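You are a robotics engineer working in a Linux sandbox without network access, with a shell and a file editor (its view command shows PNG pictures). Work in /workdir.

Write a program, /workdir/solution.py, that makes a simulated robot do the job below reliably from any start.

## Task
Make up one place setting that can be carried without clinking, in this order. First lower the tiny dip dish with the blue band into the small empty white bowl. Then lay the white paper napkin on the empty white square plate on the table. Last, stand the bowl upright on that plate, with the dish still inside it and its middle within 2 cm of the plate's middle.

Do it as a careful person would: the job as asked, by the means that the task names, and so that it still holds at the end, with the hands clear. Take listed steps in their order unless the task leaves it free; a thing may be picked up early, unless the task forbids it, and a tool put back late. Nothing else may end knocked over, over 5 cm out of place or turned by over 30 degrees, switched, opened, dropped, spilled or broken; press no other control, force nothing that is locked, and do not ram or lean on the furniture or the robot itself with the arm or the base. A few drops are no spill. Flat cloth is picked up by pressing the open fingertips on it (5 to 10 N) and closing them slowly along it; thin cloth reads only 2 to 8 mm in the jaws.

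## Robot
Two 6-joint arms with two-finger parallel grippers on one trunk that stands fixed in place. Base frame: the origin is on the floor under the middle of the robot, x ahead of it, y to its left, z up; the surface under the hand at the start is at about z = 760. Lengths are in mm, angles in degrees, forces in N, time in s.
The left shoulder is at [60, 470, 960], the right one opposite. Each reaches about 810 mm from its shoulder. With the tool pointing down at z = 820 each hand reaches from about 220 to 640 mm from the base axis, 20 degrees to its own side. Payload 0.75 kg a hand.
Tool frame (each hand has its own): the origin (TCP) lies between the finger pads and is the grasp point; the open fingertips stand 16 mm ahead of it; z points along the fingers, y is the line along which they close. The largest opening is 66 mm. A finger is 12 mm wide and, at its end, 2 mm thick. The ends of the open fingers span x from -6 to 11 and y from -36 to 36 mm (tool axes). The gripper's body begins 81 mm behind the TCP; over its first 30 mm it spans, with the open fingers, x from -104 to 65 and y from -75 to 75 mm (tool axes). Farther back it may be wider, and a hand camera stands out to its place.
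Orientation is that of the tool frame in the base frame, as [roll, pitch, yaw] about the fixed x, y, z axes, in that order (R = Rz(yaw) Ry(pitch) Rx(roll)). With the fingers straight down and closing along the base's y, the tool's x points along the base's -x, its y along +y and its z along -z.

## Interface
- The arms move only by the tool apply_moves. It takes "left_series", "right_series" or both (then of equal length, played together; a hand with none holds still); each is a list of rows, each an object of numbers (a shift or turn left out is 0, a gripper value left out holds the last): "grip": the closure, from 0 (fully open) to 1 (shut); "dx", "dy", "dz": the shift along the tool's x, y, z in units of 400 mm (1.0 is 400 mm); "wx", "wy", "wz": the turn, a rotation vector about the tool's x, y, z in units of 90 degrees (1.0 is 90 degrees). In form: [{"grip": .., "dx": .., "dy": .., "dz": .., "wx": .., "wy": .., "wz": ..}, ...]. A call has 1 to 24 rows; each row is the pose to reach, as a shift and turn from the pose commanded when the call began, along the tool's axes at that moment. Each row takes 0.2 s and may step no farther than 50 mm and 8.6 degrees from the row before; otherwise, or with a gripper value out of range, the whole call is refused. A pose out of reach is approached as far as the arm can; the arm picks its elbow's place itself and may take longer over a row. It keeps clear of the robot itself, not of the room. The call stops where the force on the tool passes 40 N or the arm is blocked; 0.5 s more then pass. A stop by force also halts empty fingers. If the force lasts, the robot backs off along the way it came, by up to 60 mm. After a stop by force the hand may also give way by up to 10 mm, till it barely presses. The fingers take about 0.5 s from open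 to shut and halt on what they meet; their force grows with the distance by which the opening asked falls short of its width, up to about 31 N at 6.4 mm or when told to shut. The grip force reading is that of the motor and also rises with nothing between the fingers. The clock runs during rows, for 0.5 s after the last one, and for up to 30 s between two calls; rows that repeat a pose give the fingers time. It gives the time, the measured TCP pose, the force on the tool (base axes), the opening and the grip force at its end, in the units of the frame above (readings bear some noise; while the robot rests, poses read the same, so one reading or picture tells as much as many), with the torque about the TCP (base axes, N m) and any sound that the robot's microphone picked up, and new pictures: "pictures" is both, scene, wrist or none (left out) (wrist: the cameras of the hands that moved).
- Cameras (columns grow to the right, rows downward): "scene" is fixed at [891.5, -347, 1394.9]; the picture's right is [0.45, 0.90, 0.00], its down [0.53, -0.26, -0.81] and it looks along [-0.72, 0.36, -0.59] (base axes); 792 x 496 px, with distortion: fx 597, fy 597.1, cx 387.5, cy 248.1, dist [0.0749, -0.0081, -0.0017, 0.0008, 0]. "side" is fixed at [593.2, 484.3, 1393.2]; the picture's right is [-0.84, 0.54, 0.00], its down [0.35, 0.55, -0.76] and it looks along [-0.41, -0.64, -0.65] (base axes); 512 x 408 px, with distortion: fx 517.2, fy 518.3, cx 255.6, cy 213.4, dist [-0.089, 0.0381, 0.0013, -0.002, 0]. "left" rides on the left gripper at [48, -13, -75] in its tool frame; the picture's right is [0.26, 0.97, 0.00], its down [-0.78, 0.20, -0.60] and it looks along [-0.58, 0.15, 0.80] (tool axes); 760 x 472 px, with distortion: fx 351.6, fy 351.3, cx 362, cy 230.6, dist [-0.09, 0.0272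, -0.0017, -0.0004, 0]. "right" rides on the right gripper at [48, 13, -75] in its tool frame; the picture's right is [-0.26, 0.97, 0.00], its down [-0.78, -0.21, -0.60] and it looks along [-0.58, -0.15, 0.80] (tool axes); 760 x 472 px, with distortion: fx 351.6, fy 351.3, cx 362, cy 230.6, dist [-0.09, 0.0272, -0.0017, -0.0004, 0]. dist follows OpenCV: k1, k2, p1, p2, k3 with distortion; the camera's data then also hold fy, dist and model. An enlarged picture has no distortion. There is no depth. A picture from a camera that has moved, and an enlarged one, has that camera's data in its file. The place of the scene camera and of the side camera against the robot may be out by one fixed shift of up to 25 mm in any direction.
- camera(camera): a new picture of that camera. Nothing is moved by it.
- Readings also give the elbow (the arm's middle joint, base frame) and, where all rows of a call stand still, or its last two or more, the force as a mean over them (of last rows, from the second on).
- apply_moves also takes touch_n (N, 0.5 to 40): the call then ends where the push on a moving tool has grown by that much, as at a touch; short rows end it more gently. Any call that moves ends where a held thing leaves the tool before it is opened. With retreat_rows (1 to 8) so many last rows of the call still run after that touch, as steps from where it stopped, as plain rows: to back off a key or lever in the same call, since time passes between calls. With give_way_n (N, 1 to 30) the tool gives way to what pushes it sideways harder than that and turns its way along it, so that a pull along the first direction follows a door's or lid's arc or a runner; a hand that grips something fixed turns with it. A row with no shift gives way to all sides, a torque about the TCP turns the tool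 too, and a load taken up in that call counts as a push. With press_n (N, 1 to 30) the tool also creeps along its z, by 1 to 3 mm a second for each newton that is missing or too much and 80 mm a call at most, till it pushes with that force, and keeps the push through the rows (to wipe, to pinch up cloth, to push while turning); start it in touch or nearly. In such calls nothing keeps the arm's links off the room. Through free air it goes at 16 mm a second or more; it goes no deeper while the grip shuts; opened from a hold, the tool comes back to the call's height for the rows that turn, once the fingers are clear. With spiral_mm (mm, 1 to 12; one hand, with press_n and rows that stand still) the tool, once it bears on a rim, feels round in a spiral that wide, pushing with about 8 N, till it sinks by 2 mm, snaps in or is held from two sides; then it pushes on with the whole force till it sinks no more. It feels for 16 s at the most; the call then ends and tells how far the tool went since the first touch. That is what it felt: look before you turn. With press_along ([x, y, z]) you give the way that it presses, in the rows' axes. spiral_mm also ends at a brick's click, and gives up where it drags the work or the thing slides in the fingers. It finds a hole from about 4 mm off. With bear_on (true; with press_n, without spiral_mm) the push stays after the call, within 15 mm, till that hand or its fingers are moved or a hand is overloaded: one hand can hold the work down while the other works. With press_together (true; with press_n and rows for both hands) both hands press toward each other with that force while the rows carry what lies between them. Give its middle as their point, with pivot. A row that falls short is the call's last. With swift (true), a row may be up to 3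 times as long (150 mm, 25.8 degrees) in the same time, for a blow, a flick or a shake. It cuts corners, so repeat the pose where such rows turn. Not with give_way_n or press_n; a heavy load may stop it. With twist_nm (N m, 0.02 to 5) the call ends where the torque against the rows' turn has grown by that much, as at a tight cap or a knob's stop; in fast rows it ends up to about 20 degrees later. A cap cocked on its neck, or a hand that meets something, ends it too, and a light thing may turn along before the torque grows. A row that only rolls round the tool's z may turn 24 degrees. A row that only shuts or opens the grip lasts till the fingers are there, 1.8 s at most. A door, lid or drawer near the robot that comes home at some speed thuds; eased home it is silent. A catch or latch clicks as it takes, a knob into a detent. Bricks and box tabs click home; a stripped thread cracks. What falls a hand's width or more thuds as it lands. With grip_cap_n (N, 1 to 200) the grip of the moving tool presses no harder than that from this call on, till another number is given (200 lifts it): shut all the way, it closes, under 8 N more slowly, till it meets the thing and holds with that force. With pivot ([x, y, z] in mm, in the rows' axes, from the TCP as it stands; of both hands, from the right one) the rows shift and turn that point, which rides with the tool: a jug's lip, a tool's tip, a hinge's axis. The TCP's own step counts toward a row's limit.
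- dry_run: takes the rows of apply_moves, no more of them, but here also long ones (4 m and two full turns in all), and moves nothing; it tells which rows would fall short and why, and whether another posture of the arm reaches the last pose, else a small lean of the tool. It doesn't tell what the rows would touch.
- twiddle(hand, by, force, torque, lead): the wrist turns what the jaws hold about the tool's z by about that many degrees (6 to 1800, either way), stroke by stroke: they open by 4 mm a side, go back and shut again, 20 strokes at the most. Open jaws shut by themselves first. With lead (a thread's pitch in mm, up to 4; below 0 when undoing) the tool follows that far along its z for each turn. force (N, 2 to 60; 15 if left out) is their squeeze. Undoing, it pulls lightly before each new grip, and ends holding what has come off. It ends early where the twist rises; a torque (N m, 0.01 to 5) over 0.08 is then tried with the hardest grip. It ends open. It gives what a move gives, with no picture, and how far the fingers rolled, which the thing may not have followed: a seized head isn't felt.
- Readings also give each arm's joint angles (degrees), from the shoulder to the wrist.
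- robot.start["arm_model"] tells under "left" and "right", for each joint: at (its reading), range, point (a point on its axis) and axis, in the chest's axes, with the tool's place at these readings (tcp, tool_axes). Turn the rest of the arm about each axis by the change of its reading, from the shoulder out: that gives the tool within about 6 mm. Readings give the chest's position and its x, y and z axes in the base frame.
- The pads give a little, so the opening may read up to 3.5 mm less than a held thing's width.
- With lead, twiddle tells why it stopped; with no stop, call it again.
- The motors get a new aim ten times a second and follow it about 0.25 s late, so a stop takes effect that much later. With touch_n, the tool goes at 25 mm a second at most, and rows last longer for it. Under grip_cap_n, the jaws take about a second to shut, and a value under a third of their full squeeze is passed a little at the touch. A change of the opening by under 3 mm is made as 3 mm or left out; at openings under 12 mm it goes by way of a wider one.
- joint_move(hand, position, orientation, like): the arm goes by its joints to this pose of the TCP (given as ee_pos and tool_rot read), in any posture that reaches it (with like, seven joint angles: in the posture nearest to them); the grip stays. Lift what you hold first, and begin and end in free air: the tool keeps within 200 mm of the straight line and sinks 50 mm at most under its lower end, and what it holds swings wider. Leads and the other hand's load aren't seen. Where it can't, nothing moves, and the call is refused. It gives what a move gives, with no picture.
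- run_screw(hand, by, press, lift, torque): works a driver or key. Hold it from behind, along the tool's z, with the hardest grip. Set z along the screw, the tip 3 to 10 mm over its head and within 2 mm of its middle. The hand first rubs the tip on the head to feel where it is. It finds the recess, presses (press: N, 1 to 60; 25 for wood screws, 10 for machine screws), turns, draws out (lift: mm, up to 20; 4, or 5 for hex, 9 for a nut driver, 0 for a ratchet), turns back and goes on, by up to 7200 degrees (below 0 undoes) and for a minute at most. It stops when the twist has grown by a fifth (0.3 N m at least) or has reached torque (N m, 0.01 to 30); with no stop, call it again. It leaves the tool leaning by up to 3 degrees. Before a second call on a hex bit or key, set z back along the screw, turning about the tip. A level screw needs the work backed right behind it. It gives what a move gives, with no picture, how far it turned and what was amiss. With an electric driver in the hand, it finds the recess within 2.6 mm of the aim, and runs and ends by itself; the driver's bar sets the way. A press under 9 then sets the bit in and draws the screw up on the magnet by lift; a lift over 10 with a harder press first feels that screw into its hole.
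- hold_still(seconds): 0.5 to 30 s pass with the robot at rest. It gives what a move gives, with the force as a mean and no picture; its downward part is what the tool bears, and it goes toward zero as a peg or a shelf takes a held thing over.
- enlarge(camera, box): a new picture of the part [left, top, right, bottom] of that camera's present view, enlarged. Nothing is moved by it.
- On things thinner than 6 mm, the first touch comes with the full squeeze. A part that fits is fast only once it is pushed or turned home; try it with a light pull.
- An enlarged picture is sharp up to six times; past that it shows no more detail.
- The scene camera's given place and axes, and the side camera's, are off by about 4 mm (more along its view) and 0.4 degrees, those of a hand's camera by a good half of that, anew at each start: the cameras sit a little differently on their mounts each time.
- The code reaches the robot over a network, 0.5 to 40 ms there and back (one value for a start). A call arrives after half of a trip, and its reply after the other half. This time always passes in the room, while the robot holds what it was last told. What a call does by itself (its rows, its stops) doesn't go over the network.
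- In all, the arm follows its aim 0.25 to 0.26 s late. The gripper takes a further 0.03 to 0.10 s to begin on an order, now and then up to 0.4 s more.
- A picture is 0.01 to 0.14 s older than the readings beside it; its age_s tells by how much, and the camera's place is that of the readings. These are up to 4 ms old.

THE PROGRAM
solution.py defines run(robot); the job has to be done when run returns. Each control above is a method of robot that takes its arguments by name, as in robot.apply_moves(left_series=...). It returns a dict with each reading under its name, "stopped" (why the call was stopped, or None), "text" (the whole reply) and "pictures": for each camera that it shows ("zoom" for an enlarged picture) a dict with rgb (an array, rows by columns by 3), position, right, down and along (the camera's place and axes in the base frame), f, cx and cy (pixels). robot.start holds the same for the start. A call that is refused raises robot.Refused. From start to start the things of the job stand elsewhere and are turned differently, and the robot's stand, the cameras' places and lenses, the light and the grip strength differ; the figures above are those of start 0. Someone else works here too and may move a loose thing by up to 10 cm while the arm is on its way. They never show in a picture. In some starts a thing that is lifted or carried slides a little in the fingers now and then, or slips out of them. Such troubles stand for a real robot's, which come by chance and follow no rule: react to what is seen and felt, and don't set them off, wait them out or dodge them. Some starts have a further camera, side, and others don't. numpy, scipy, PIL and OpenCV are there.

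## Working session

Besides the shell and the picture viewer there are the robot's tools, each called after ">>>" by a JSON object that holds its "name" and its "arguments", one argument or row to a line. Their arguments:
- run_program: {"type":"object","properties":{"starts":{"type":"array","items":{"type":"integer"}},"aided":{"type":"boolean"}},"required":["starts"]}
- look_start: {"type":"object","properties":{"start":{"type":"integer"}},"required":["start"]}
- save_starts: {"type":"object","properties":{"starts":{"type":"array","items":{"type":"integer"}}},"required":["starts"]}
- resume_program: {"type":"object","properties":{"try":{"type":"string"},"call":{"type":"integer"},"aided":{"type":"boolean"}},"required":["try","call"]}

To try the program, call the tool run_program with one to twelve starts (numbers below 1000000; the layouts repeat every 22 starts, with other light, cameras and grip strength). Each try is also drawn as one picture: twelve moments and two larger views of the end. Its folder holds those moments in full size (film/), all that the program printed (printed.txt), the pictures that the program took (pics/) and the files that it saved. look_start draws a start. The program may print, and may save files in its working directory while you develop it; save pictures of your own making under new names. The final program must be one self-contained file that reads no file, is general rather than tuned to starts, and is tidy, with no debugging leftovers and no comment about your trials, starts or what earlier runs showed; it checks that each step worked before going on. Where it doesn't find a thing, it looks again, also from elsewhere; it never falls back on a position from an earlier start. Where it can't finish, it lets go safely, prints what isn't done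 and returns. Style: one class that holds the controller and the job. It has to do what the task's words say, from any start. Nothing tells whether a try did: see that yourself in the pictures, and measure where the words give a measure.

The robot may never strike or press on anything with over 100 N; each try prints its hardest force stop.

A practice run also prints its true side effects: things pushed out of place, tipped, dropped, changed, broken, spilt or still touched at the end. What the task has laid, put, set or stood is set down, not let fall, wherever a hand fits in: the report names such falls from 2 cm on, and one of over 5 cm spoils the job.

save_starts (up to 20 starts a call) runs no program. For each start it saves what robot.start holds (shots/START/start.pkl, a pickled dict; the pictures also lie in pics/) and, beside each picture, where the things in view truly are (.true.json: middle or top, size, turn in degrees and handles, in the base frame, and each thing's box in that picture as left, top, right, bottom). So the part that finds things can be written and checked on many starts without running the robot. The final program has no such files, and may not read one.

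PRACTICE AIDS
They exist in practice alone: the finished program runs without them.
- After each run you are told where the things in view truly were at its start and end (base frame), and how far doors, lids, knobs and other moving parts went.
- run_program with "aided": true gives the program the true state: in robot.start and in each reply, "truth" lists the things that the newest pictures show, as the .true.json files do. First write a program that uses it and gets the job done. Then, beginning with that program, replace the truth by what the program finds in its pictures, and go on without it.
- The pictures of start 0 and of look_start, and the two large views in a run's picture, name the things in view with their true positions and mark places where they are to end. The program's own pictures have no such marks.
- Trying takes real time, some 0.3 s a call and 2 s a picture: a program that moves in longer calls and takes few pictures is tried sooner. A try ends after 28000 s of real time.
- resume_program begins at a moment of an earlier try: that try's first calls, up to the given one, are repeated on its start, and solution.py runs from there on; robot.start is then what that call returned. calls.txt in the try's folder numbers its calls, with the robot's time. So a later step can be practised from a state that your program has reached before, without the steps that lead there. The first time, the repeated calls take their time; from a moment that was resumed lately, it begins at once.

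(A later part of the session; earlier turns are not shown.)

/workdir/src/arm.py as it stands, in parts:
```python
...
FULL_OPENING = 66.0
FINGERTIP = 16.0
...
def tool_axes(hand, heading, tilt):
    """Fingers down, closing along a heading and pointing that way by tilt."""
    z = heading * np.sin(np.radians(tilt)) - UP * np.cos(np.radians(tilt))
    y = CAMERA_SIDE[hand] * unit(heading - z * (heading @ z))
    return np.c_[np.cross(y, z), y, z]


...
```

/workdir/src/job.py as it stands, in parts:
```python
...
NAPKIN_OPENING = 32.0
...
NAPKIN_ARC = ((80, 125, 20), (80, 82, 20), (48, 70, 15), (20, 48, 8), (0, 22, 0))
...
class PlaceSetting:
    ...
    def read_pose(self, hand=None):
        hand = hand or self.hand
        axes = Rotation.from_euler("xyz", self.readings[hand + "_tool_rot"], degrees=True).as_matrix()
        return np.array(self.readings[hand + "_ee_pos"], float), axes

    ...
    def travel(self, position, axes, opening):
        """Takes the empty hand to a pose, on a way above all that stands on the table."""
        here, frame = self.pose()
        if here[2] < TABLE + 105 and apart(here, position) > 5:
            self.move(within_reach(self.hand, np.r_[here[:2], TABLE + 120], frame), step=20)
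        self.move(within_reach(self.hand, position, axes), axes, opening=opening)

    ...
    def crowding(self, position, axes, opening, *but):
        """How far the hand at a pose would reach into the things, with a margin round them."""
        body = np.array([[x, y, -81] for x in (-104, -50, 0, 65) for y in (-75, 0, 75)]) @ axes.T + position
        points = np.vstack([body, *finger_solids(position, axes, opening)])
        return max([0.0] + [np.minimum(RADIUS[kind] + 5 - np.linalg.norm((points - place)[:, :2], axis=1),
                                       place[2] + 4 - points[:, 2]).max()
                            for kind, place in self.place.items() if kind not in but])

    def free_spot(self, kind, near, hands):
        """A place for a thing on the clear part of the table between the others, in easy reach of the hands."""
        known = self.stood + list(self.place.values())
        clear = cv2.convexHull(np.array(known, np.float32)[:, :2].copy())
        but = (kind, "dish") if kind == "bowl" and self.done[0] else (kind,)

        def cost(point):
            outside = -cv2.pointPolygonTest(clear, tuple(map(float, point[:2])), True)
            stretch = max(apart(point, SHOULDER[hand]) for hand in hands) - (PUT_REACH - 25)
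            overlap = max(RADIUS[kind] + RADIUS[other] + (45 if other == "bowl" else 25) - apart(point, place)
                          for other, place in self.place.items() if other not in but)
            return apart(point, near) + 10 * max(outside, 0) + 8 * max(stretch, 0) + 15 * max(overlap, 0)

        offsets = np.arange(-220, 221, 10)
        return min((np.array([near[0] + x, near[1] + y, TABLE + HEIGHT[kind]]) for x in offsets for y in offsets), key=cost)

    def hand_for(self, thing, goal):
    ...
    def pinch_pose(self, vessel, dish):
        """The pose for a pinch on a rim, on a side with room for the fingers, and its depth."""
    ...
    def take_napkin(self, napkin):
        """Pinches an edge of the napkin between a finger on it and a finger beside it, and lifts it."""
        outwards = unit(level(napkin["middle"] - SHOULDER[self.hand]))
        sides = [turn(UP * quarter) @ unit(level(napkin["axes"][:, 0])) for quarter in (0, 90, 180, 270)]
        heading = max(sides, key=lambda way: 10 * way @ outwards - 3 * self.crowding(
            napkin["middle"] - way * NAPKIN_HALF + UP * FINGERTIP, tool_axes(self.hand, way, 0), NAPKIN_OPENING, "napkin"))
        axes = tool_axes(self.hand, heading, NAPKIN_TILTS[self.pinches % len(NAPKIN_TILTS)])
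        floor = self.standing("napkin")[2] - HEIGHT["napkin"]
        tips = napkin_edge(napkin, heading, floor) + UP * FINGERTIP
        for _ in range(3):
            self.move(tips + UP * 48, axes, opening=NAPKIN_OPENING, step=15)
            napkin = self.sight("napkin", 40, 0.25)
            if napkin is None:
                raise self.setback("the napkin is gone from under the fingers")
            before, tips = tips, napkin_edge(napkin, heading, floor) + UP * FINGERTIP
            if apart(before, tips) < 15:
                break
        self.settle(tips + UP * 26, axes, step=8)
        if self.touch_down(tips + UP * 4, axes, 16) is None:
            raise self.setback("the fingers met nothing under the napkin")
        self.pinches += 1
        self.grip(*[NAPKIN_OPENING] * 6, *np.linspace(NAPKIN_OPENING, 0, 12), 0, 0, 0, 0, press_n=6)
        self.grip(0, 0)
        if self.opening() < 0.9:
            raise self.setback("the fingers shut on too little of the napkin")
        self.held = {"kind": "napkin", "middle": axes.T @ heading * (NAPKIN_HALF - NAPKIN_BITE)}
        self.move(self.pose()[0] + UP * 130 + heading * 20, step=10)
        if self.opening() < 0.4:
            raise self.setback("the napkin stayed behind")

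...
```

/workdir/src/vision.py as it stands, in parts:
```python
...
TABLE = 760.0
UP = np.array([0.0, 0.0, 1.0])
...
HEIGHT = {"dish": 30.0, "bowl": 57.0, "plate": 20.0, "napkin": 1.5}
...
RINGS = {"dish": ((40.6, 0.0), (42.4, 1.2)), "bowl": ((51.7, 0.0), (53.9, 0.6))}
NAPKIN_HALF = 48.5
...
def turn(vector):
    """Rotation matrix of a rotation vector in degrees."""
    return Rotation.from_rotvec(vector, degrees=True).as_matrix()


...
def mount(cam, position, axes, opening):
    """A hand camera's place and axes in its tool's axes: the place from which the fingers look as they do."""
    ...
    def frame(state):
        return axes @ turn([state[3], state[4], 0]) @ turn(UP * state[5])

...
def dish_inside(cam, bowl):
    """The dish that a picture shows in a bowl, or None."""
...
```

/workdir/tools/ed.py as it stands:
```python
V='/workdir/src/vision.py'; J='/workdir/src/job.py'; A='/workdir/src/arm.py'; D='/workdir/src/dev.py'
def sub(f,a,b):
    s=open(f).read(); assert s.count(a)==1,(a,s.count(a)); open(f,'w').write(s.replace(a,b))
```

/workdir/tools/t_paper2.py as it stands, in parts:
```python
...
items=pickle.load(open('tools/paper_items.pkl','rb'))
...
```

```bash
cd /workdir && for n in 16 90 371 402 526 710 736 888 938 967 1015 1043; do sed -n ${n}p solution.py; done; sed -n 1,6p solution.py; sed -n 400,412p solution.py; sed -n 488,500p solution.py
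```

```text
# A finger's edges as the hand's camera shows them: both ends in tool axes, y from the opening's side, and a count of points.
    cam["blue"] = cv2.dilate((blue > np.median(blue) + 0.11).astype(np.float32), np.ones((3, 3), np.uint8), iterations=2)
    leans = [turn(UP * way) @ [lean, 0, 0] for lean, step in ((0, 360), (14, 60), (30, 40)) for way in range(0, 360, step)]
    """The place just within that edge of a napkin which a heading meets first; floor is the height of what it lies on."""
        self.mount = {hand: mount(robot.start["pictures"][hand], *self.read_pose(hand), robot.start[hand + "_grip_width"])
        wrong = self.ruled_out[kind] + [self.place[other] for other in RINGS if kind == "napkin" and other not in self.lost]
                self.travel(SHOULDER[self.hand] + heading * 400 + UP * 90, tool_axes(self.hand, heading, 10), FULL_OPENING)
        return min((np.array([near[0] + x, near[1] + y, TABLE + HEIGHT[kind]]) for x in offsets for y in offsets), key=cost)
                position, axes, depth = self.pinch_pose(vessel, None if dish is None else dish_inside(vessel["cam"], vessel))
        self.held = {"kind": kind, "middle": axes.T @ (vessel["middle"] - position), "upright": axes.T @ vessel["axes"][:, 2]}
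            napkin["middle"] - way * NAPKIN_HALF + UP * FINGERTIP, tool_axes(self.hand, way, 0), NAPKIN_OPENING, "napkin"))
        arc = [(tips + heading * ahead + UP * height, tool_axes(self.hand, heading, tilt)) for ahead, height, tilt in NAPKIN_ARC]
import cv2
import numpy as np
from scipy.spatial.transform import Rotation

TABLE = 760.0
UP = np.array([0.0, 0.0, 1.0])

def napkin_edge(napkin, heading, floor):
    """The place just within that edge of a napkin which a heading meets first; floor is the height of what it lies on."""
    cam, edge = napkin["cam"], napkin["middle"] - heading * (NAPKIN_HALF - NAPKIN_BITE)
    # A creased napkin is smaller, and so seems to lie farther down the line of sight than it can.
    return np.r_[onto_level(cam, project(cam, edge), max(edge[2], floor - 7))[0, :2], floor]


SHOULDER = {"left": np.array([60.0, 470.0, 960.0]), "right": np.array([60.0, -470.0, 960.0])}
# The way along the tool's y in which its camera sees best.
CAMERA_SIDE = {"left": 1.0, "right": -1.0}
FULL_OPENING = 66.0
FINGERTIP = 16.0
def within_reach(hand, position, axes):
    """The position, drawn towards the shoulder as far as the arm's length demands."""
    wrist = position - axes[:, 2] * WRIST_TO_TCP - SHOULDER[hand]
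    excess = np.linalg.norm(wrist[:2]) - np.sqrt(max(WRIST_REACH ** 2 - wrist[2] ** 2, 0))
    return position - unit(level(wrist)) * max(excess, 0)


# Degrees by which the walls of the dish and the bowl lean outwards at the rim.
WALL = 13.5
PINCH_DEPTH = {"dish": 13.0, "bowl": 13.0}
SAFE_DEPTH = 5.0
PINCH_OPENING = {"dish": 24.0, "bowl": 21.0}
NAPKIN_OPENING = 32.0
```

```bash
cd /workdir && cat > /tmp/e2.py <<'EOF'
exec(open('/workdir/tools/ed.py').read())
sub(V,'''import cv2
import numpy as np
from scipy.spatial.transform import Rotation

TABLE''','''"""Makes up a place setting: the dip dish into the bowl, the napkin on the plate, the bowl on the napkin.

Things are found by fitting their outlines to pictures. Lengths are in mm and angles in degrees, in the base frame.
"""

import cv2
import numpy as np
from scipy.spatial.transform import Rotation

# ---- The things, and finding them in pictures

TABLE''')
sub(V,"# A finger's edges as the hand's camera shows them: both ends in tool axes, y from the opening's side, and a count of points.",
"# A finger's edges as the hand's camera shows them: both ends in tool axes (y from the pad), and a count of points.")
sub(V,'''    cam["blue"] = cv2.dilate((blue > np.median(blue) + 0.11).astype(np.float32), np.ones((3, 3), np.uint8), iterations=2)
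''','''    cam["blue"] = cv2.dilate((blue > np.median(blue) + 0.11).astype(np.float32), np.ones((5, 5), np.uint8))
''')
sub(V,'''    leans = [turn(UP * way) @ [lean, 0, 0] for lean, step in ((0, 360), (14, 60), (30, 40)) for way in range(0, 360, step)]
''','''    leans = [turn(UP * way) @ [lean, 0, 0]
             for lean, step in ((0, 360), (14, 60), (30, 40)) for way in range(0, 360, step)]
''')
sub(V,'''"""The place just within that edge of a napkin which a heading meets first; floor is the height of what it lies on."""''',
'''"""The place just within that edge of a napkin which a heading meets first, at the height of the floor under it."""''')
sub(A,'''

SHOULDER =''','''

# ---- The arms

SHOULDER =''')
sub(J,'''

# Degrees by which the walls''','''

# ---- The controller and the job

# Degrees by which the walls''')
sub(J,'''        self.mount = {hand: mount(robot.start["pictures"][hand], *self.read_pose(hand), robot.start[hand + "_grip_width"])
                      for hand in SHOULDER}
''','''        self.mount = {hand: mount(robot.start["pictures"][hand], *pose, robot.start[hand + "_grip_width"])
                      for hand, pose in self.command.items()}
''')
sub(J,'''        wrong = self.ruled_out[kind] + [self.place[other] for other in RINGS if kind == "napkin" and other not in self.lost]
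''','''        wrong = list(self.ruled_out[kind])
        if kind == "napkin":
            wrong += [self.place[vessel] for vessel in RINGS if vessel not in self.lost]
''')
sub(J,'''                self.travel(SHOULDER[self.hand] + heading * 400 + UP * 90, tool_axes(self.hand, heading, 10), FULL_OPENING)
''','''                position = SHOULDER[self.hand] + heading * 400 + UP * 90
                self.travel(position, tool_axes(self.hand, heading, 10), FULL_OPENING)
''')
sub(J,'''        offsets = np.arange(-220, 221, 10)
        return min((np.array([near[0] + x, near[1] + y, TABLE + HEIGHT[kind]]) for x in offsets for y in offsets), key=cost)
''','''        middle, offsets = np.r_[near[:2], TABLE + HEIGHT[kind]], np.arange(-220, 221, 10)
        return min((middle + [x, y, 0] for x in offsets for y in offsets), key=cost)
''')
sub(J,'''                position, axes, depth = self.pinch_pose(vessel, None if dish is None else dish_inside(vessel["cam"], vessel))
''','''                position, axes, depth = self.pinch_pose(vessel, dish and dish_inside(vessel["cam"], vessel))
''')
sub(J,'''        self.held = {"kind": kind, "middle": axes.T @ (vessel["middle"] - position), "upright": axes.T @ vessel["axes"][:, 2]}
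''','''        self.held = {"kind": kind, "middle": axes.T @ (vessel["middle"] - position),
                     "upright": axes.T @ vessel["axes"][:, 2]}
''')
sub(J,'''        heading = max(sides, key=lambda way: 10 * way @ outwards - 3 * self.crowding(
            napkin["middle"] - way * NAPKIN_HALF + UP * FINGERTIP, tool_axes(self.hand, way, 0), NAPKIN_OPENING, "napkin"))
''','''        above = napkin["middle"] + UP * FINGERTIP
        heading = max(sides, key=lambda way: 10 * way @ outwards - 3 * self.crowding(
            above - way * NAPKIN_HALF, tool_axes(self.hand, way, 0), NAPKIN_OPENING, "napkin"))
''')
sub(J,'''        arc = [(tips + heading * ahead + UP * height, tool_axes(self.hand, heading, tilt)) for ahead, height, tilt in NAPKIN_ARC]
''','''        arc = [(tips + heading * ahead + UP * height, tool_axes(self.hand, heading, tilt))
               for ahead, height, tilt in NAPKIN_ARC]
''')
EOF
python3 /tmp/e2.py && tools/mk final && python3 tools/lint.py
```

```text
1222 lines; >120: []
1196     def run(self):
1220 def run(robot):
1221     PlaceSetting(robot).run()
```

>>> {"name": "run_program", "arguments": {
  "starts": [200,201,202,203,204,205,206,207,208,209,210]
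}}

```text
start 200: the program ran to its end; ended at 143 s after 94 calls; force stops 0; side effects: none; picture: runs/040_start200/film.png
truly, at the start (base frame, mm): dip dish middle [556.0, 144.0, 775.0], turned -7.0 degrees; small bowl middle [355.0, 161.0, 788.0], turned 150.0 degrees; paper napkin middle [440.0, -240.0, 761.0], its own corners [[379.0, -205.0, 760.0], [399.0, -297.0, 760.0], [495.0, -279.0, 760.0], [477.0, -186.0, 761.0]], 100% lying open; plate at the table edge middle [398.0, -68.0, 770.0], turned -171.0 degrees; wrapper roller handle middle [308.0, 370.0, 817.0], turned to -0.0 degrees (shut 0.0, open 30.0); wrapper roller middle [291.0, 494.0, 780.0], turned to 0.0 degrees (shut 0.0, open 360.0); dough disc middle [462.0, 428.0, 765.0]
truly, at the end (base frame, mm): dip dish middle [390.0, -69.0, 795.0], turned -41.0 degrees; small bowl middle [390.0, -69.0, 797.0], turned 88.0 degrees; paper napkin middle [396.0, -64.0, 771.0], its own corners [[336.0, -46.0, 782.0], [361.0, -107.0, 789.0], [452.0, -101.0, 775.0], [427.0, -9.0, 773.0]], 92% lying open; plate at the table edge middle [386.0, -70.0, 770.0], turned -171.0 degrees; wrapper roller handle middle [308.0, 370.0, 817.0], turned to -0.0 degrees (shut 0.0, open 30.0); wrapper roller middle [291.0, 494.0, 780.0], turned to 0.0 degrees (shut 0.0, open 360.0); dough disc middle [397.0, 505.0, 765.0]; dough disc middle [462.0, 428.0, 765.0]; chopsticks middle [510.0, -560.0, 764.0], turned -2.0 degrees; teaspoon middle [550.0, -480.0, 767.0], turned -10.0 degrees
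truly, parts that move: wrapper roller handle turns from 0 (shut) to 30 (open) degrees: -0 at the start, -0 to -0 on the way, -0 at the end; wrapper roller turns from 0 (shut) to 360 (open) degrees: 0 at the start, 0 to 0 on the way, 0 at the end; wrapper roller swivel turns from 0 (shut) to 360 (open) degrees: 0 at the start, 0 to 0 on the way, 0 at the end

start 201: the program ran to its end; ended at 150 s after 92 calls; force stops 0; side effects: none; picture: runs/040_start201/film.png
truly, at the start (base frame, mm): dip dish middle [558.0, -11.0, 775.0], turned -145.0 degrees; small bowl middle [281.0, 63.0, 788.0], turned 122.0 degrees; paper napkin middle [390.0, -340.0, 761.0], its own corners [[329.0, -305.0, 760.0], [349.0, -397.0, 760.0], [445.0, -379.0, 760.0], [427.0, -286.0, 761.0]], 100% lying open; plate at the table edge middle [358.0, -142.0, 770.0], turned -89.0 degrees; wrapper roller handle middle [259.0, 270.0, 817.0], turned to -0.0 degrees (shut 0.0, open 30.0); dough disc middle [412.0, 328.0, 765.0]; wrapper roller middle [241.0, 394.0, 780.0], turned to 0.0 degrees (shut 0.0, open 360.0); dough disc middle [347.0, 405.0, 765.0]
truly, at the end (base frame, mm): dip dish middle [359.0, -154.0, 795.0], turned 67.0 degrees; small bowl middle [359.0, -154.0, 797.0], turned 16.0 degrees; paper napkin middle [384.0, -155.0, 771.0], its own corners [[325.0, -180.0, 778.0], [399.0, -213.0, 783.0], [447.0, -137.0, 779.0], [364.0, -95.0, 771.0]], 92% lying open; plate at the table edge middle [359.0, -156.0, 770.0], turned -90.0 degrees; wrapper roller middle [241.0, 394.0, 780.0], turned to 0.0 degrees (shut 0.0, open 360.0); wrapper roller swivel middle [226.0, 529.0, 781.0], turned to 0.0 degrees (shut 0.0, open 360.0); dough disc middle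 [347.0, 405.0, 765.0]; wrapper roller handle middle [259.0, 270.0, 817.0], turned to -0.0 degrees (shut 0.0, open 30.0); dough disc middle [412.0, 328.0, 765.0]; chopsticks middle [460.0, -660.0, 764.0], turned -2.0 degrees; dough piece middle [552.0, 471.0, 772.0]; teaspoon middle [500.0, -580.0, 767.0], turned -10.0 degrees; dough piece middle [566.0, 497.0, 773.0]; finished dumpling wrapper middle [331.0, 738.0, 769.0], its own corners [[302.0, 768.0, 769.0], [303.0, 710.0, 769.0], [361.0, 708.0, 770.0], [360.0, 767.0, 769.0]], 100% lying open; finished dumpling wrapper middle [373.0, 745.0, 774.0], its own corners [[346.0, 773.0, 776.0], [345.0, 718.0, 773.0], [404.0, 722.0, 776.0], [401.0, 773.0, 775.0]], 100% lying open; plate of wrappers middle [327.0, 754.0, 770.0], turned -88.0 degrees
truly, parts that move: wrapper roller handle turns from 0 (shut) to 30 (open) degrees: -0 at the start, -0 to -0 on the way, -0 at the end; wrapper roller turns from 0 (shut) to 360 (open) degrees: 0 at the start, 0 to 0 on the way, 0 at the end; wrapper roller swivel turns from 0 (shut) to 360 (open) degrees: 0 at the start, 0 to 0 on the way, 0 at the end

start 202: the program ran to its end; ended at 136 s after 93 calls; force stops 0; side effects: none; picture: runs/040_start202/film.png
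truly, at the start (base frame, mm): dip dish middle [644.0, -332.0, 775.0], turned 83.0 degrees; small bowl middle [254.0, -224.0, 788.0], turned 78.0 degrees; paper napkin middle [390.0, -640.0, 761.0], its own corners [[329.0, -605.0, 760.0], [349.0, -697.0, 760.0], [445.0, -679.0, 760.0], [427.0, -586.0, 761.0]], 100% lying open; plate at the table edge middle [352.0, -436.0, 770.0], turned 121.0 degrees; wrapper roller handle middle [258.0, -30.0, 817.0], turned to -0.0 degrees (shut 0.0, open 30.0); wrapper roller middle [241.0, 94.0, 780.0], turned to 0.0 degrees (shut 0.0, open 360.0); dough disc middle [412.0, 28.0, 765.0]; dough disc middle [347.0, 105.0, 765.0]; wrapper roller swivel middle [226.0, 229.0, 781.0], turned to 0.0 degrees (shut 0.0, open 360.0); dough piece middle [552.0, 171.0, 772.0]; dough piece middle [566.0, 197.0, 773.0]; dough piece middle [622.0, 126.0, 772.0]; dough piece middle [608.0, 183.0, 771.0]; dough piece middle [629.0, 162.0, 771.0]
truly, at the end (base frame, mm): dip dish middle [350.0, -445.0, 795.0], turned 33.0 degrees; small bowl middle [350.0, -445.0, 797.0], turned 32.0 degrees; paper napkin middle [349.0, -448.0, 771.0], its own corners [[301.0, -439.0, 797.0], [332.0, -500.0, 787.0], [410.0, -469.0, 772.0], [361.0, -388.0, 773.0]], 84% lying open; plate at the table edge middle [347.0, -441.0, 770.0], turned 120.0 degrees; finished dumpling wrapper middle [329.0, 460.0, 772.0], its own corners [[298.0, 491.0, 770.0], [298.0, 430.0, 772.0], [361.0, 428.0, 771.0], [360.0, 490.0, 772.0]], 100% lying open; finished dumpling wrapper middle [316.0, 481.0, 771.0], its own corners [[288.0, 510.0, 772.0], [285.0, 452.0, 770.0], [347.0, 456.0, 772.0], [346.0, 509.0, 771.0]], 100% lying open; plate of wrappers middle [327.0, 454.0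, 770.0], turned -88.0 degrees; finished dumpling wrapper middle [336.0, 444.0, 770.0], its own corners [[307.0, 473.0, 770.0], [308.0, 417.0, 770.0], [364.0, 415.0, 770.0], [364.0, 472.0, 771.0]], 100% lying open; finished dumpling wrapper middle [331.0, 438.0, 769.0], its own corners [[302.0, 468.0, 769.0], [303.0, 410.0, 769.0], [361.0, 408.0, 770.0], [360.0, 467.0, 769.0]], 100% lying open; finished dumpling wrapper middle [358.0, 501.0, 772.0], its own corners [[331.0, 531.0, 775.0], [330.0, 469.0, 770.0], [388.0, 476.0, 771.0], [388.0, 528.0, 779.0]], 100% lying open; finished dumpling wrapper middle [373.0, 446.0, 774.0], its own corners [[346.0, 474.0, 776.0], [345.0, 418.0, 773.0], [404.0, 422.0, 776.0], [401.0, 473.0, 775.0]], 100% lying open; wrapper roller swivel middle [226.0, 229.0, 781.0], turned to 0.0 degrees (shut 0.0, open 360.0); dough piece middle [579.0, 449.0, 772.0]; dough piece middle [611.0, 381.0, 772.0]; dough piece middle [632.0, 446.0, 772.0]; wrapper roller middle [241.0, 94.0, 780.0], turned to 0.0 degrees (shut 0.0, open 360.0)
truly, parts that move: wrapper roller handle turns from 0 (shut) to 30 (open) degrees: -0 at the start, -0 to -0 on the way, -0 at the end; wrapper roller turns from 0 (shut) to 360 (open) degrees: 0 at the start, 0 to 0 on the way, 0 at the end; wrapper roller swivel turns from 0 (shut) to 360 (open) degrees: 0 at the start, 0 to 0 on the way, 0 at the end

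start 203: the program ran to its end; ended at 233 s after 164 calls; force stops 0; side effects: none; picture: runs/040_start203/film.png
truly, at the start (base frame, mm): dip dish middle [589.0, -200.0, 775.0], turned -1.0 degrees; small bowl middle [417.0, 119.0, 788.0], turned -55.0 degrees; paper napkin middle [440.0, -390.0, 761.0], its own corners [[379.0, -355.0, 760.0], [399.0, -447.0, 760.0], [495.0, -429.0, 760.0], [477.0, -336.0, 761.0]], 100% lying open; plate at the table edge middle [363.0, -151.0, 770.0], turned -169.0 degrees; wrapper roller handle middle [309.0, 220.0, 817.0], turned to -0.0 degrees (shut 0.0, open 30.0); dough disc middle [462.0, 278.0, 765.0]; chopsticks middle [510.0, -710.0, 764.0], turned -2.0 degrees; wrapper roller middle [291.0, 344.0, 780.0], turned to 0.0 degrees (shut 0.0, open 360.0); dough disc middle [397.0, 355.0, 765.0]; small steel tray middle [510.0, -950.0, 784.0], turned -86.0 degrees; teaspoon middle [550.0, -630.0, 767.0], turned -10.0 degrees
truly, at the end (base frame, mm): dip dish middle [350.0, -152.0, 795.0], turned -32.0 degrees; small bowl middle [349.0, -151.0, 797.0], turned -107.0 degrees; paper napkin middle [354.0, -149.0, 771.0], its own corners [[302.0, -112.0, 770.0], [312.0, -184.0, 791.0], [402.0, -195.0, 771.0], [396.0, -101.0, 772.0]], 92% lying open; plate at the table edge middle [348.0, -153.0, 770.0], turned -168.0 degrees; wrapper roller swivel middle [276.0, 479.0, 781.0], turned to 0.0 degrees (shut 0.0, open 360.0); wrapper roller middle [291.0, 344.0, 780.0], turned to 0.0 degrees (shut 0.0, open 360.0); dough disc middle [397.0, 355.0, 765.0]; wrapper roller handle middle [309.0, 220.0, 817.0], turned to -0.0 degrees (shut 0.0, open 30.0); finished dumpling wrapper middle [381.0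, 688.0, 769.0], its own corners [[352.0, 717.0, 769.0], [353.0, 660.0, 769.0], [411.0, 658.0, 770.0], [410.0, 717.0, 769.0]], 100% lying open; dough disc middle [462.0, 278.0, 765.0]; finished dumpling wrapper middle [386.0, 694.0, 770.0], its own corners [[358.0, 723.0, 770.0], [358.0, 667.0, 770.0], [415.0, 665.0, 770.0], [414.0, 722.0, 771.0]], 100% lying open; plate of wrappers middle [377.0, 704.0, 770.0], turned -88.0 degrees; finished dumpling wrapper middle [379.0, 710.0, 772.0], its own corners [[348.0, 741.0, 770.0], [348.0, 680.0, 772.0], [411.0, 678.0, 771.0], [410.0, 740.0, 772.0]], 100% lying open; finished dumpling wrapper middle [423.0, 695.0, 774.0], its own corners [[396.0, 723.0, 776.0], [395.0, 668.0, 773.0], [454.0, 672.0, 776.0], [451.0, 723.0, 775.0]], 100% lying open; finished dumpling wrapper middle [366.0, 731.0, 771.0], its own corners [[338.0, 760.0, 772.0], [335.0, 702.0, 770.0], [397.0, 706.0, 772.0], [396.0, 759.0, 771.0]], 100% lying open; dough piece middle [602.0, 421.0, 772.0]
truly, parts that move: wrapper roller handle turns from 0 (shut) to 30 (open) degrees: -0 at the start, -0 to -0 on the way, -0 at the end; wrapper roller turns from 0 (shut) to 360 (open) degrees: 0 at the start, 0 to 0 on the way, 0 at the end; wrapper roller swivel turns from 0 (shut) to 360 (open) degrees: 0 at the start, 0 to 0 on the way, 0 at the end
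Setback: stopped in row 7 (left hand): the held thing left the tool; the commanded pose is now the measured one
Setback: the dish does not show in the fingers
Setback: stopped in row 6 (right hand): the held thing left the tool; the commanded pose is now the measured one

start 204: the program ran to its end; ended at 178 s after 111 calls; force stops 0; side effects: none; picture: runs/040_start204/film.png
truly, at the start (base frame, mm): dip dish middle [568.0, -110.0, 775.0], turned -129.0 degrees; small bowl middle [422.0, 139.0, 788.0], turned -149.0 degrees; paper napkin middle [390.0, -340.0, 761.0], its own corners [[329.0, -305.0, 760.0], [349.0, -397.0, 760.0], [445.0, -379.0, 760.0], [427.0, -286.0, 761.0]], 100% lying open; plate at the table edge middle [340.0, -160.0, 770.0], turned -71.0 degrees; wrapper roller handle middle [258.0, 270.0, 817.0], turned to -0.0 degrees (shut 0.0, open 30.0); dough disc middle [412.0, 328.0, 765.0]; wrapper roller middle [241.0, 394.0, 780.0], turned to 0.0 degrees (shut 0.0, open 360.0); dough disc middle [347.0, 405.0, 765.0]; dumpling middle [705.0, -334.0, 774.0]; flour bowl middle [727.0, 133.0, 790.0], turned -90.0 degrees
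truly, at the end (base frame, mm): dip dish middle [340.0, -169.0, 795.0], turned 134.0 degrees; small bowl middle [340.0, -169.0, 797.0], turned 108.0 degrees; paper napkin middle [352.0, -141.0, 772.0], its own corners [[286.0, -130.0, 771.0], [328.0, -204.0, 773.0], [416.0, -162.0, 774.0], [354.0, -97.0, 771.0]], 94% lying open; plate at the table edge middle [339.0, -160.0, 770.0], turned -71.0 degrees; wrapper roller middle [241.0, 394.0, 780.0], turned to 0.0 degrees (shut 0.0, open 360.0); wrapper roller swivel middle [226.0, 529.0, 781.0], turned to 0.0 degrees (shut 0.0, open 360.0); dough disc middle [347.0, 405.0, 765.0]; wrapper roller handle middle [258.0, 270.0, 817.0], turned to -0.0 degrees (shut 0.0, open 30.0); dough disc middle [412.0, 328.0, 765.0]; chopsticks middle [460.0, -660.0, 764.0], turned -2.0 degrees; dough piece middle [552.0, 471.0, 772.0]; teaspoon middle [500.0, -580.0, 767.0], turned -10.0 degrees; dough piece middle [566.0, 497.0, 773.0]; finished dumpling wrapper middle [331.0, 738.0, 769.0], its own corners [[302.0, 768.0, 769.0], [303.0, 710.0, 769.0], [361.0, 708.0, 770.0], [360.0, 767.0, 769.0]], 100% lying open; finished dumpling wrapper middle [336.0, 744.0, 770.0], its own corners [[307.0, 773.0, 770.0], [308.0, 717.0, 770.0], [364.0, 715.0, 770.0], [364.0, 772.0, 771.0]], 100% lying open; finished dumpling wrapper middle [373.0, 746.0, 774.0], its own corners [[346.0, 774.0, 776.0], [345.0, 718.0, 773.0], [404.0, 722.0, 776.0], [401.0, 773.0, 775.0]], 100% lying open
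truly, parts that move: wrapper roller handle turns from 0 (shut) to 30 (open) degrees: -0 at the start, -0 to -0 on the way, -0 at the end; wrapper roller turns from 0 (shut) to 360 (open) degrees: 0 at the start, 0 to 0 on the way, 0 at the end; wrapper roller swivel turns from 0 (shut) to 360 (open) degrees: 0 at the start, 0 to 0 on the way, 0 at the end

start 205: the program ran to its end; ended at 211 s after 142 calls; force stops 0; side effects: none; picture: runs/040_start205/film.png
truly, at the start (base frame, mm): dip dish middle [512.0, -120.0, 775.0], turned 138.0 degrees; small bowl middle [390.0, 131.0, 788.0], turned -135.0 degrees; paper napkin middle [390.0, -340.0, 761.0], its own corners [[329.0, -305.0, 760.0], [349.0, -397.0, 760.0], [445.0, -379.0, 760.0], [427.0, -286.0, 761.0]], 100% lying open; plate at the table edge middle [308.0, -102.0, 770.0], turned 65.0 degrees; wrapper roller handle middle [259.0, 270.0, 817.0], turned to -0.0 degrees (shut 0.0, open 30.0); dough disc middle [412.0, 328.0, 765.0]; wrapper roller middle [241.0, 394.0, 780.0], turned to 0.0 degrees (shut 0.0, open 360.0); dough disc middle [347.0, 405.0, 765.0]
truly, at the end (base frame, mm): dip dish middle [309.0, -113.0, 796.0], turned -87.0 degrees; small bowl middle [309.0, -115.0, 797.0], turned 142.0 degrees; paper napkin middle [310.0, -109.0, 772.0], its own corners [[248.0, -128.0, 769.0], [323.0, -157.0, 784.0], [374.0, -108.0, 777.0], [303.0, -47.0, 779.0]], 86% lying open; plate at the table edge middle [304.0, -113.0, 770.0], turned 64.0 degrees; wrapper roller middle [241.0, 394.0, 780.0], turned to 0.0 degrees (shut 0.0, open 360.0); wrapper roller swivel middle [226.0, 529.0, 781.0], turned to 0.0 degrees (shut 0.0, open 360.0); dough disc middle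 [347.0, 405.0, 765.0]; wrapper roller handle middle [259.0, 270.0, 817.0], turned to -0.0 degrees (shut 0.0, open 30.0); dough disc middle [412.0, 328.0, 765.0]; chopsticks middle [460.0, -660.0, 764.0], turned -2.0 degrees; dough piece middle [552.0, 471.0, 772.0]; teaspoon middle [500.0, -580.0, 767.0], turned -10.0 degrees; dough piece middle [566.0, 497.0, 773.0]; finished dumpling wrapper middle [336.0, 744.0, 770.0], its own corners [[308.0, 773.0, 770.0], [308.0, 717.0, 770.0], [365.0, 715.0, 770.0], [364.0, 772.0, 771.0]], 100% lying open; finished dumpling wrapper middle [373.0, 745.0, 774.0], its own corners [[346.0, 773.0, 776.0], [345.0, 718.0, 773.0], [404.0, 722.0, 776.0], [401.0, 773.0, 775.0]], 100% lying open; plate of wrappers middle [327.0, 754.0, 770.0], turned -88.0 degrees
truly, parts that move: wrapper roller handle turns from 0 (shut) to 30 (open) degrees: -0 at the start, -0 to -0 on the way, -0 at the end; wrapper roller turns from 0 (shut) to 360 (open) degrees: 0 at the start, 0 to 0 on the way, 0 at the end; wrapper roller swivel turns from 0 (shut) to 360 (open) degrees: 0 at the start, 0 to 0 on the way, 0 at the end
Setback: stopped in row 9 (right hand): the held thing left the tool; the commanded pose is now the measured one

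start 206: the program ran to its end; ended at 198 s after 136 calls; force stops 0; side effects: none; picture: runs/040_start206/film.png
truly, at the start (base frame, mm): dip dish middle [531.0, 22.0, 775.0], turned 41.0 degrees; small bowl middle [388.0, 74.0, 788.0], turned -25.0 degrees; paper napkin middle [390.0, -340.0, 761.0], its own corners [[329.0, -305.0, 760.0], [349.0, -397.0, 760.0], [445.0, -379.0, 760.0], [427.0, -286.0, 761.0]], 100% lying open; plate at the table edge middle [345.0, -145.0, 770.0], turned 179.0 degrees; wrapper roller handle middle [259.0, 270.0, 817.0], turned to -0.0 degrees (shut 0.0, open 30.0); dough disc middle [412.0, 328.0, 765.0]; wrapper roller middle [241.0, 394.0, 780.0], turned to 0.0 degrees (shut 0.0, open 360.0); dough disc middle [347.0, 405.0, 765.0]
truly, at the end (base frame, mm): dip dish middle [341.0, -147.0, 795.0], turned 31.0 degrees; small bowl middle [340.0, -148.0, 797.0], turned -147.0 degrees; paper napkin middle [348.0, -136.0, 772.0], its own corners [[300.0, -100.0, 772.0], [306.0, -175.0, 789.0], [396.0, -181.0, 772.0], [385.0, -87.0, 775.0]], 88% lying open; plate at the table edge middle [342.0, -145.0, 770.0], turned 179.0 degrees; wrapper roller middle [241.0, 394.0, 780.0], turned to 0.0 degrees (shut 0.0, open 360.0); wrapper roller swivel middle [226.0, 529.0, 781.0], turned to 0.0 degrees (shut 0.0, open 360.0); dough disc middle [347.0, 405.0, 765.0]; wrapper roller handle middle [259.0, 270.0, 817.0], turned to -0.0 degrees (shut 0.0, open 30.0); dough disc middle [412.0, 328.0, 765.0]; chopsticks middle [460.0, -660.0, 764.0], turned -2.0 degrees; dough piece middle [552.0, 471.0, 772.0]; teaspoon middle [500.0, -580.0, 767.0], turned -10.0 degrees; dough piece middle [566.0, 497.0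, 773.0]; finished dumpling wrapper middle [331.0, 738.0, 769.0], its own corners [[302.0, 768.0, 769.0], [303.0, 710.0, 769.0], [361.0, 708.0, 770.0], [360.0, 767.0, 769.0]], 100% lying open; finished dumpling wrapper middle [336.0, 744.0, 770.0], its own corners [[308.0, 773.0, 770.0], [308.0, 717.0, 770.0], [365.0, 715.0, 770.0], [364.0, 772.0, 771.0]], 100% lying open; finished dumpling wrapper middle [373.0, 745.0, 774.0], its own corners [[346.0, 773.0, 776.0], [345.0, 718.0, 773.0], [404.0, 722.0, 776.0], [401.0, 773.0, 775.0]], 100% lying open
truly, parts that move: wrapper roller handle turns from 0 (shut) to 30 (open) degrees: -0 at the start, -0 to -0 on the way, -0 at the end; wrapper roller turns from 0 (shut) to 360 (open) degrees: 0 at the start, 0 to 0 on the way, 0 at the end; wrapper roller swivel turns from 0 (shut) to 360 (open) degrees: 0 at the start, 0 to 0 on the way, 0 at the end
Setback: stopped in row 7 (left hand): the held thing left the tool; the commanded pose is now the measured one
Setback: the bowl does not show in the fingers

start 207: the program ran to its end; ended at 144 s after 94 calls; force stops 0; side effects: none; picture: runs/040_start207/film.png
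truly, at the start (base frame, mm): dip dish middle [555.0, -80.0, 775.0], turned -135.0 degrees; small bowl middle [377.0, 71.0, 788.0], turned 7.0 degrees; paper napkin middle [440.0, -340.0, 761.0], its own corners [[379.0, -305.0, 760.0], [399.0, -397.0, 760.0], [495.0, -379.0, 760.0], [477.0, -286.0, 761.0]], 100% lying open; plate at the table edge middle [357.0, -158.0, 770.0], turned -160.0 degrees; wrapper roller handle middle [308.0, 270.0, 817.0], turned to -0.0 degrees (shut 0.0, open 30.0); dough disc middle [462.0, 328.0, 765.0]; wrapper roller middle [291.0, 394.0, 780.0], turned to 0.0 degrees (shut 0.0, open 360.0); dough disc middle [397.0, 405.0, 765.0]
truly, at the end (base frame, mm): dip dish middle [340.0, -164.0, 795.0], turned -165.0 degrees; small bowl middle [340.0, -164.0, 797.0], turned -36.0 degrees; paper napkin middle [343.0, -160.0, 771.0], its own corners [[292.0, -149.0, 799.0], [314.0, -211.0, 788.0], [404.0, -186.0, 770.0], [364.0, -100.0, 771.0]], 92% lying open; plate at the table edge middle [345.0, -163.0, 770.0], turned -160.0 degrees; wrapper roller swivel middle [276.0, 529.0, 781.0], turned to 0.0 degrees (shut 0.0, open 360.0); wrapper roller middle [291.0, 394.0, 780.0], turned to 0.0 degrees (shut 0.0, open 360.0); wrapper roller handle middle [308.0, 270.0, 817.0], turned to -0.0 degrees (shut 0.0, open 30.0); dough disc middle [397.0, 405.0, 765.0]; dough disc middle [462.0, 328.0, 765.0]; chopsticks middle [510.0, -660.0, 764.0], turned -2.0 degrees; finished dumpling wrapper middle [381.0, 738.0, 769.0], its own corners [[352.0, 768.0, 769.0], [353.0, 710.0, 769.0], [411.0, 708.0, 770.0], [410.0, 767.0, 769.0]], 100% lying open; finished dumpling wrapper middle [386.0, 744.0, 770.0], its own corners [[357.0, 773.0,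 770.0], [358.0, 717.0, 770.0], [414.0, 715.0, 770.0], [414.0, 772.0, 771.0]], 100% lying open; plate of wrappers middle [377.0, 754.0, 770.0], turned -88.0 degrees; finished dumpling wrapper middle [379.0, 760.0, 772.0], its own corners [[348.0, 791.0, 770.0], [348.0, 730.0, 772.0], [411.0, 728.0, 771.0], [410.0, 790.0, 772.0]], 100% lying open; finished dumpling wrapper middle [423.0, 746.0, 774.0], its own corners [[396.0, 774.0, 776.0], [395.0, 718.0, 773.0], [454.0, 722.0, 776.0], [451.0, 773.0, 775.0]], 100% lying open; dough piece middle [602.0, 471.0, 772.0]
truly, parts that move: wrapper roller handle turns from 0 (shut) to 30 (open) degrees: -0 at the start, -0 to -0 on the way, -0 at the end; wrapper roller turns from 0 (shut) to 360 (open) degrees: 0 at the start, 0 to 0 on the way, 0 at the end; wrapper roller swivel turns from 0 (shut) to 360 (open) degrees: 0 at the start, 0 to 0 on the way, 0 at the end

start 208: the program ran to its end; ended at 143 s after 93 calls; force stops 0; side effects: none; picture: runs/040_start208/film.png
truly, at the start (base frame, mm): dip dish middle [563.0, 117.0, 775.0], turned -162.0 degrees; small bowl middle [311.0, 124.0, 788.0], turned 140.0 degrees; paper napkin middle [440.0, -290.0, 761.0], its own corners [[379.0, -255.0, 760.0], [399.0, -347.0, 760.0], [495.0, -329.0, 760.0], [477.0, -236.0, 761.0]], 100% lying open; plate at the table edge middle [378.0, -87.0, 770.0], turned 2.0 degrees; wrapper roller handle middle [308.0, 320.0, 817.0], turned to -0.0 degrees (shut 0.0, open 30.0); dough disc middle [462.0, 378.0, 765.0]; wrapper roller middle [291.0, 444.0, 780.0], turned to 0.0 degrees (shut 0.0, open 360.0); dough disc middle [397.0, 455.0, 765.0]
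truly, at the end (base frame, mm): dip dish middle [380.0, -96.0, 795.0], turned 145.0 degrees; small bowl middle [380.0, -96.0, 797.0], turned 68.0 degrees; paper napkin middle [384.0, -95.0, 771.0], its own corners [[356.0, -149.0, 789.0], [431.0, -136.0, 782.0], [427.0, -44.0, 772.0], [334.0, -60.0, 770.0]], 92% lying open; plate at the table edge middle [380.0, -99.0, 770.0], turned 2.0 degrees; wrapper roller middle [291.0, 444.0, 780.0], turned to 0.0 degrees (shut 0.0, open 360.0); wrapper roller handle middle [308.0, 320.0, 817.0], turned to -0.0 degrees (shut 0.0, open 30.0); wrapper roller swivel middle [276.0, 579.0, 781.0], turned to 0.0 degrees (shut 0.0, open 360.0); dough disc middle [397.0, 455.0, 765.0]; dough disc middle [462.0, 378.0, 765.0]; chopsticks middle [510.0, -610.0, 764.0], turned -2.0 degrees; teaspoon middle [550.0, -530.0, 767.0], turned -10.0 degrees; dough piece middle [602.0, 521.0, 772.0]; dough piece middle [616.0, 547.0, 773.0]; finished dumpling wrapper middle [381.0, 788.0, 769.0], its own corners [[352.0, 818.0, 769.0], [353.0, 760.0, 769.0], [411.0, 758.0, 770.0], [410.0, 817.0, 769.0]], 100% lying open; finished dumpling wrapper middle [386.0, 794.0, 770.0], its own corners [[357.0, 823.0, 770.0], [358.0, 767.0, 770.0], [414.0, 765.0, 770.0], [414.0, 822.0, 771.0]], 100% lying open; plate of wrappers middle [377.0, 804.0, 770.0], turned -88.0 degrees
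truly, parts that move: wrapper roller handle turns from 0 (shut) to 30 (open) degrees: -0 at the start, -0 to -0 on the way, -0 at the end; wrapper roller turns from 0 (shut) to 360 (open) degrees: 0 at the start, 0 to 0 on the way, 0 at the end; wrapper roller swivel turns from 0 (shut) to 360 (open) degrees: 0 at the start, 0 to 0 on the way, 0 at the end

start 209: the program ran to its end; ended at 148 s after 97 calls; force stops 0; side effects: none; picture: runs/040_start209/film.png
truly, at the start (base frame, mm): dip dish middle [613.0, -107.0, 775.0], turned 163.0 degrees; small bowl middle [339.0, 9.0, 788.0], turned 93.0 degrees; paper napkin middle [440.0, -390.0, 761.0], its own corners [[379.0, -355.0, 760.0], [399.0, -447.0, 760.0], [495.0, -429.0, 760.0], [477.0, -336.0, 761.0]], 100% lying open; plate at the table edge middle [407.0, -203.0, 770.0], turned 88.0 degrees; wrapper roller handle middle [309.0, 220.0, 817.0], turned to -0.0 degrees (shut 0.0, open 30.0); wrapper roller middle [291.0, 344.0, 780.0], turned to 0.0 degrees (shut 0.0, open 360.0); dough disc middle [462.0, 278.0, 765.0]; dough disc middle [397.0, 355.0, 765.0]
truly, at the end (base frame, mm): dip dish middle [397.0, -202.0, 795.0], turned 97.0 degrees; small bowl middle [397.0, -202.0, 797.0], turned 71.0 degrees; paper napkin middle [404.0, -208.0, 771.0], its own corners [[359.0, -164.0, 769.0], [356.0, -247.0, 787.0], [447.0, -259.0, 772.0], [450.0, -164.0, 771.0]], 91% lying open; plate at the table edge middle [397.0, -204.0, 770.0], turned 87.0 degrees; wrapper roller swivel middle [276.0, 479.0, 781.0], turned to 0.0 degrees (shut 0.0, open 360.0); wrapper roller middle [291.0, 344.0, 780.0], turned to 0.0 degrees (shut 0.0, open 360.0); dough disc middle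 [397.0, 355.0, 765.0]; wrapper roller handle middle [309.0, 220.0, 817.0], turned to -0.0 degrees (shut 0.0, open 30.0); dough disc middle [462.0, 278.0, 765.0]; finished dumpling wrapper middle [381.0, 688.0, 769.0], its own corners [[352.0, 717.0, 769.0], [353.0, 660.0, 769.0], [411.0, 658.0, 770.0], [410.0, 717.0, 769.0]], 100% lying open; finished dumpling wrapper middle [386.0, 694.0, 770.0], its own corners [[358.0, 723.0, 770.0], [358.0, 667.0, 770.0], [415.0, 665.0, 770.0], [414.0, 722.0, 771.0]], 100% lying open; plate of wrappers middle [377.0, 704.0, 770.0], turned -88.0 degrees; finished dumpling wrapper middle [379.0, 710.0, 772.0], its own corners [[348.0, 741.0, 770.0], [348.0, 680.0, 772.0], [411.0, 678.0, 771.0], [410.0, 740.0, 772.0]], 100% lying open; finished dumpling wrapper middle [423.0, 695.0, 774.0], its own corners [[396.0, 723.0, 776.0], [395.0, 668.0, 773.0], [454.0, 672.0, 776.0], [451.0, 723.0, 775.0]], 100% lying open; finished dumpling wrapper middle [366.0, 731.0, 771.0], its own corners [[338.0, 760.0, 772.0], [335.0, 702.0, 770.0], [397.0, 706.0, 772.0], [396.0, 759.0, 771.0]], 100% lying open; dough piece middle [602.0, 421.0, 772.0]
truly, parts that move: wrapper roller handle turns from 0 (shut) to 30 (open) degrees: -0 at the start, -0 to -0 on the way, -0 at the end; wrapper roller turns from 0 (shut) to 360 (open) degrees: 0 at the start, 0 to 0 on the way, 0 at the end; wrapper roller swivel turns from 0 (shut) to 360 (open) degrees: 0 at the start, 0 to 0 on the way, 0 at the end

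start 210: the program ran to its end; ended at 135 s after 93 calls; force stops 0; side effects: none; picture: runs/040_start210/film.png
truly, at the start (base frame, mm): dip dish middle [614.0, 108.0, 775.0], turned 48.0 degrees; small bowl middle [373.0, 120.0, 788.0], turned -84.0 degrees; paper napkin middle [440.0, -240.0, 761.0], its own corners [[379.0, -205.0, 760.0], [399.0, -297.0, 760.0], [495.0, -279.0, 760.0], [477.0, -186.0, 761.0]], 100% lying open; plate at the table edge middle [420.0, -50.0, 770.0], turned -90.0 degrees; wrapper roller handle middle [309.0, 370.0, 817.0], turned to -0.0 degrees (shut 0.0, open 30.0); dough disc middle [462.0, 428.0, 765.0]; wrapper roller middle [291.0, 494.0, 780.0], turned to 0.0 degrees (shut 0.0, open 360.0); dough disc middle [397.0, 505.0, 765.0]
truly, at the end (base frame, mm): dip dish middle [422.0, -56.0, 795.0], turned 16.0 degrees; small bowl middle [422.0, -57.0, 797.0], turned -162.0 degrees; paper napkin middle [419.0, -57.0, 772.0], its own corners [[399.0, -105.0, 799.0], [460.0, -89.0, 792.0], [453.0, 0.0, 771.0], [363.0, -27.0, 771.0]], 91% lying open; plate at the table edge middle [421.0, -55.0, 770.0], turned -91.0 degrees; wrapper roller handle middle [309.0, 370.0, 817.0], turned to -0.0 degrees (shut 0.0, open 30.0); wrapper roller middle [291.0, 494.0, 780.0], turned to 0.0 degrees (shut 0.0, open 360.0); dough disc middle [397.0, 505.0, 765.0]; wrapper roller swivel middle [276.0, 629.0, 781.0], turned to 0.0 degrees (shut 0.0, open 360.0); dough disc middle [462.0, 428.0, 765.0]; chopsticks middle [510.0, -560.0, 764.0], turned -2.0 degrees; teaspoon middle [550.0, -480.0, 767.0], turned -10.0 degrees; dough piece middle [602.0, 571.0, 772.0]; dough piece middle [616.0, 597.0, 773.0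]
truly, parts that move: wrapper roller handle turns from 0 (shut) to 30 (open) degrees: -0 at the start, -0 to -0 on the way, -0 at the end; wrapper roller turns from 0 (shut) to 360 (open) degrees: 0 at the start, 0 to 0 on the way, 0 at the end; wrapper roller swivel turns from 0 (shut) to 360 (open) degrees: 0 at the start, 0 to 0 on the way, 0 at the end
```

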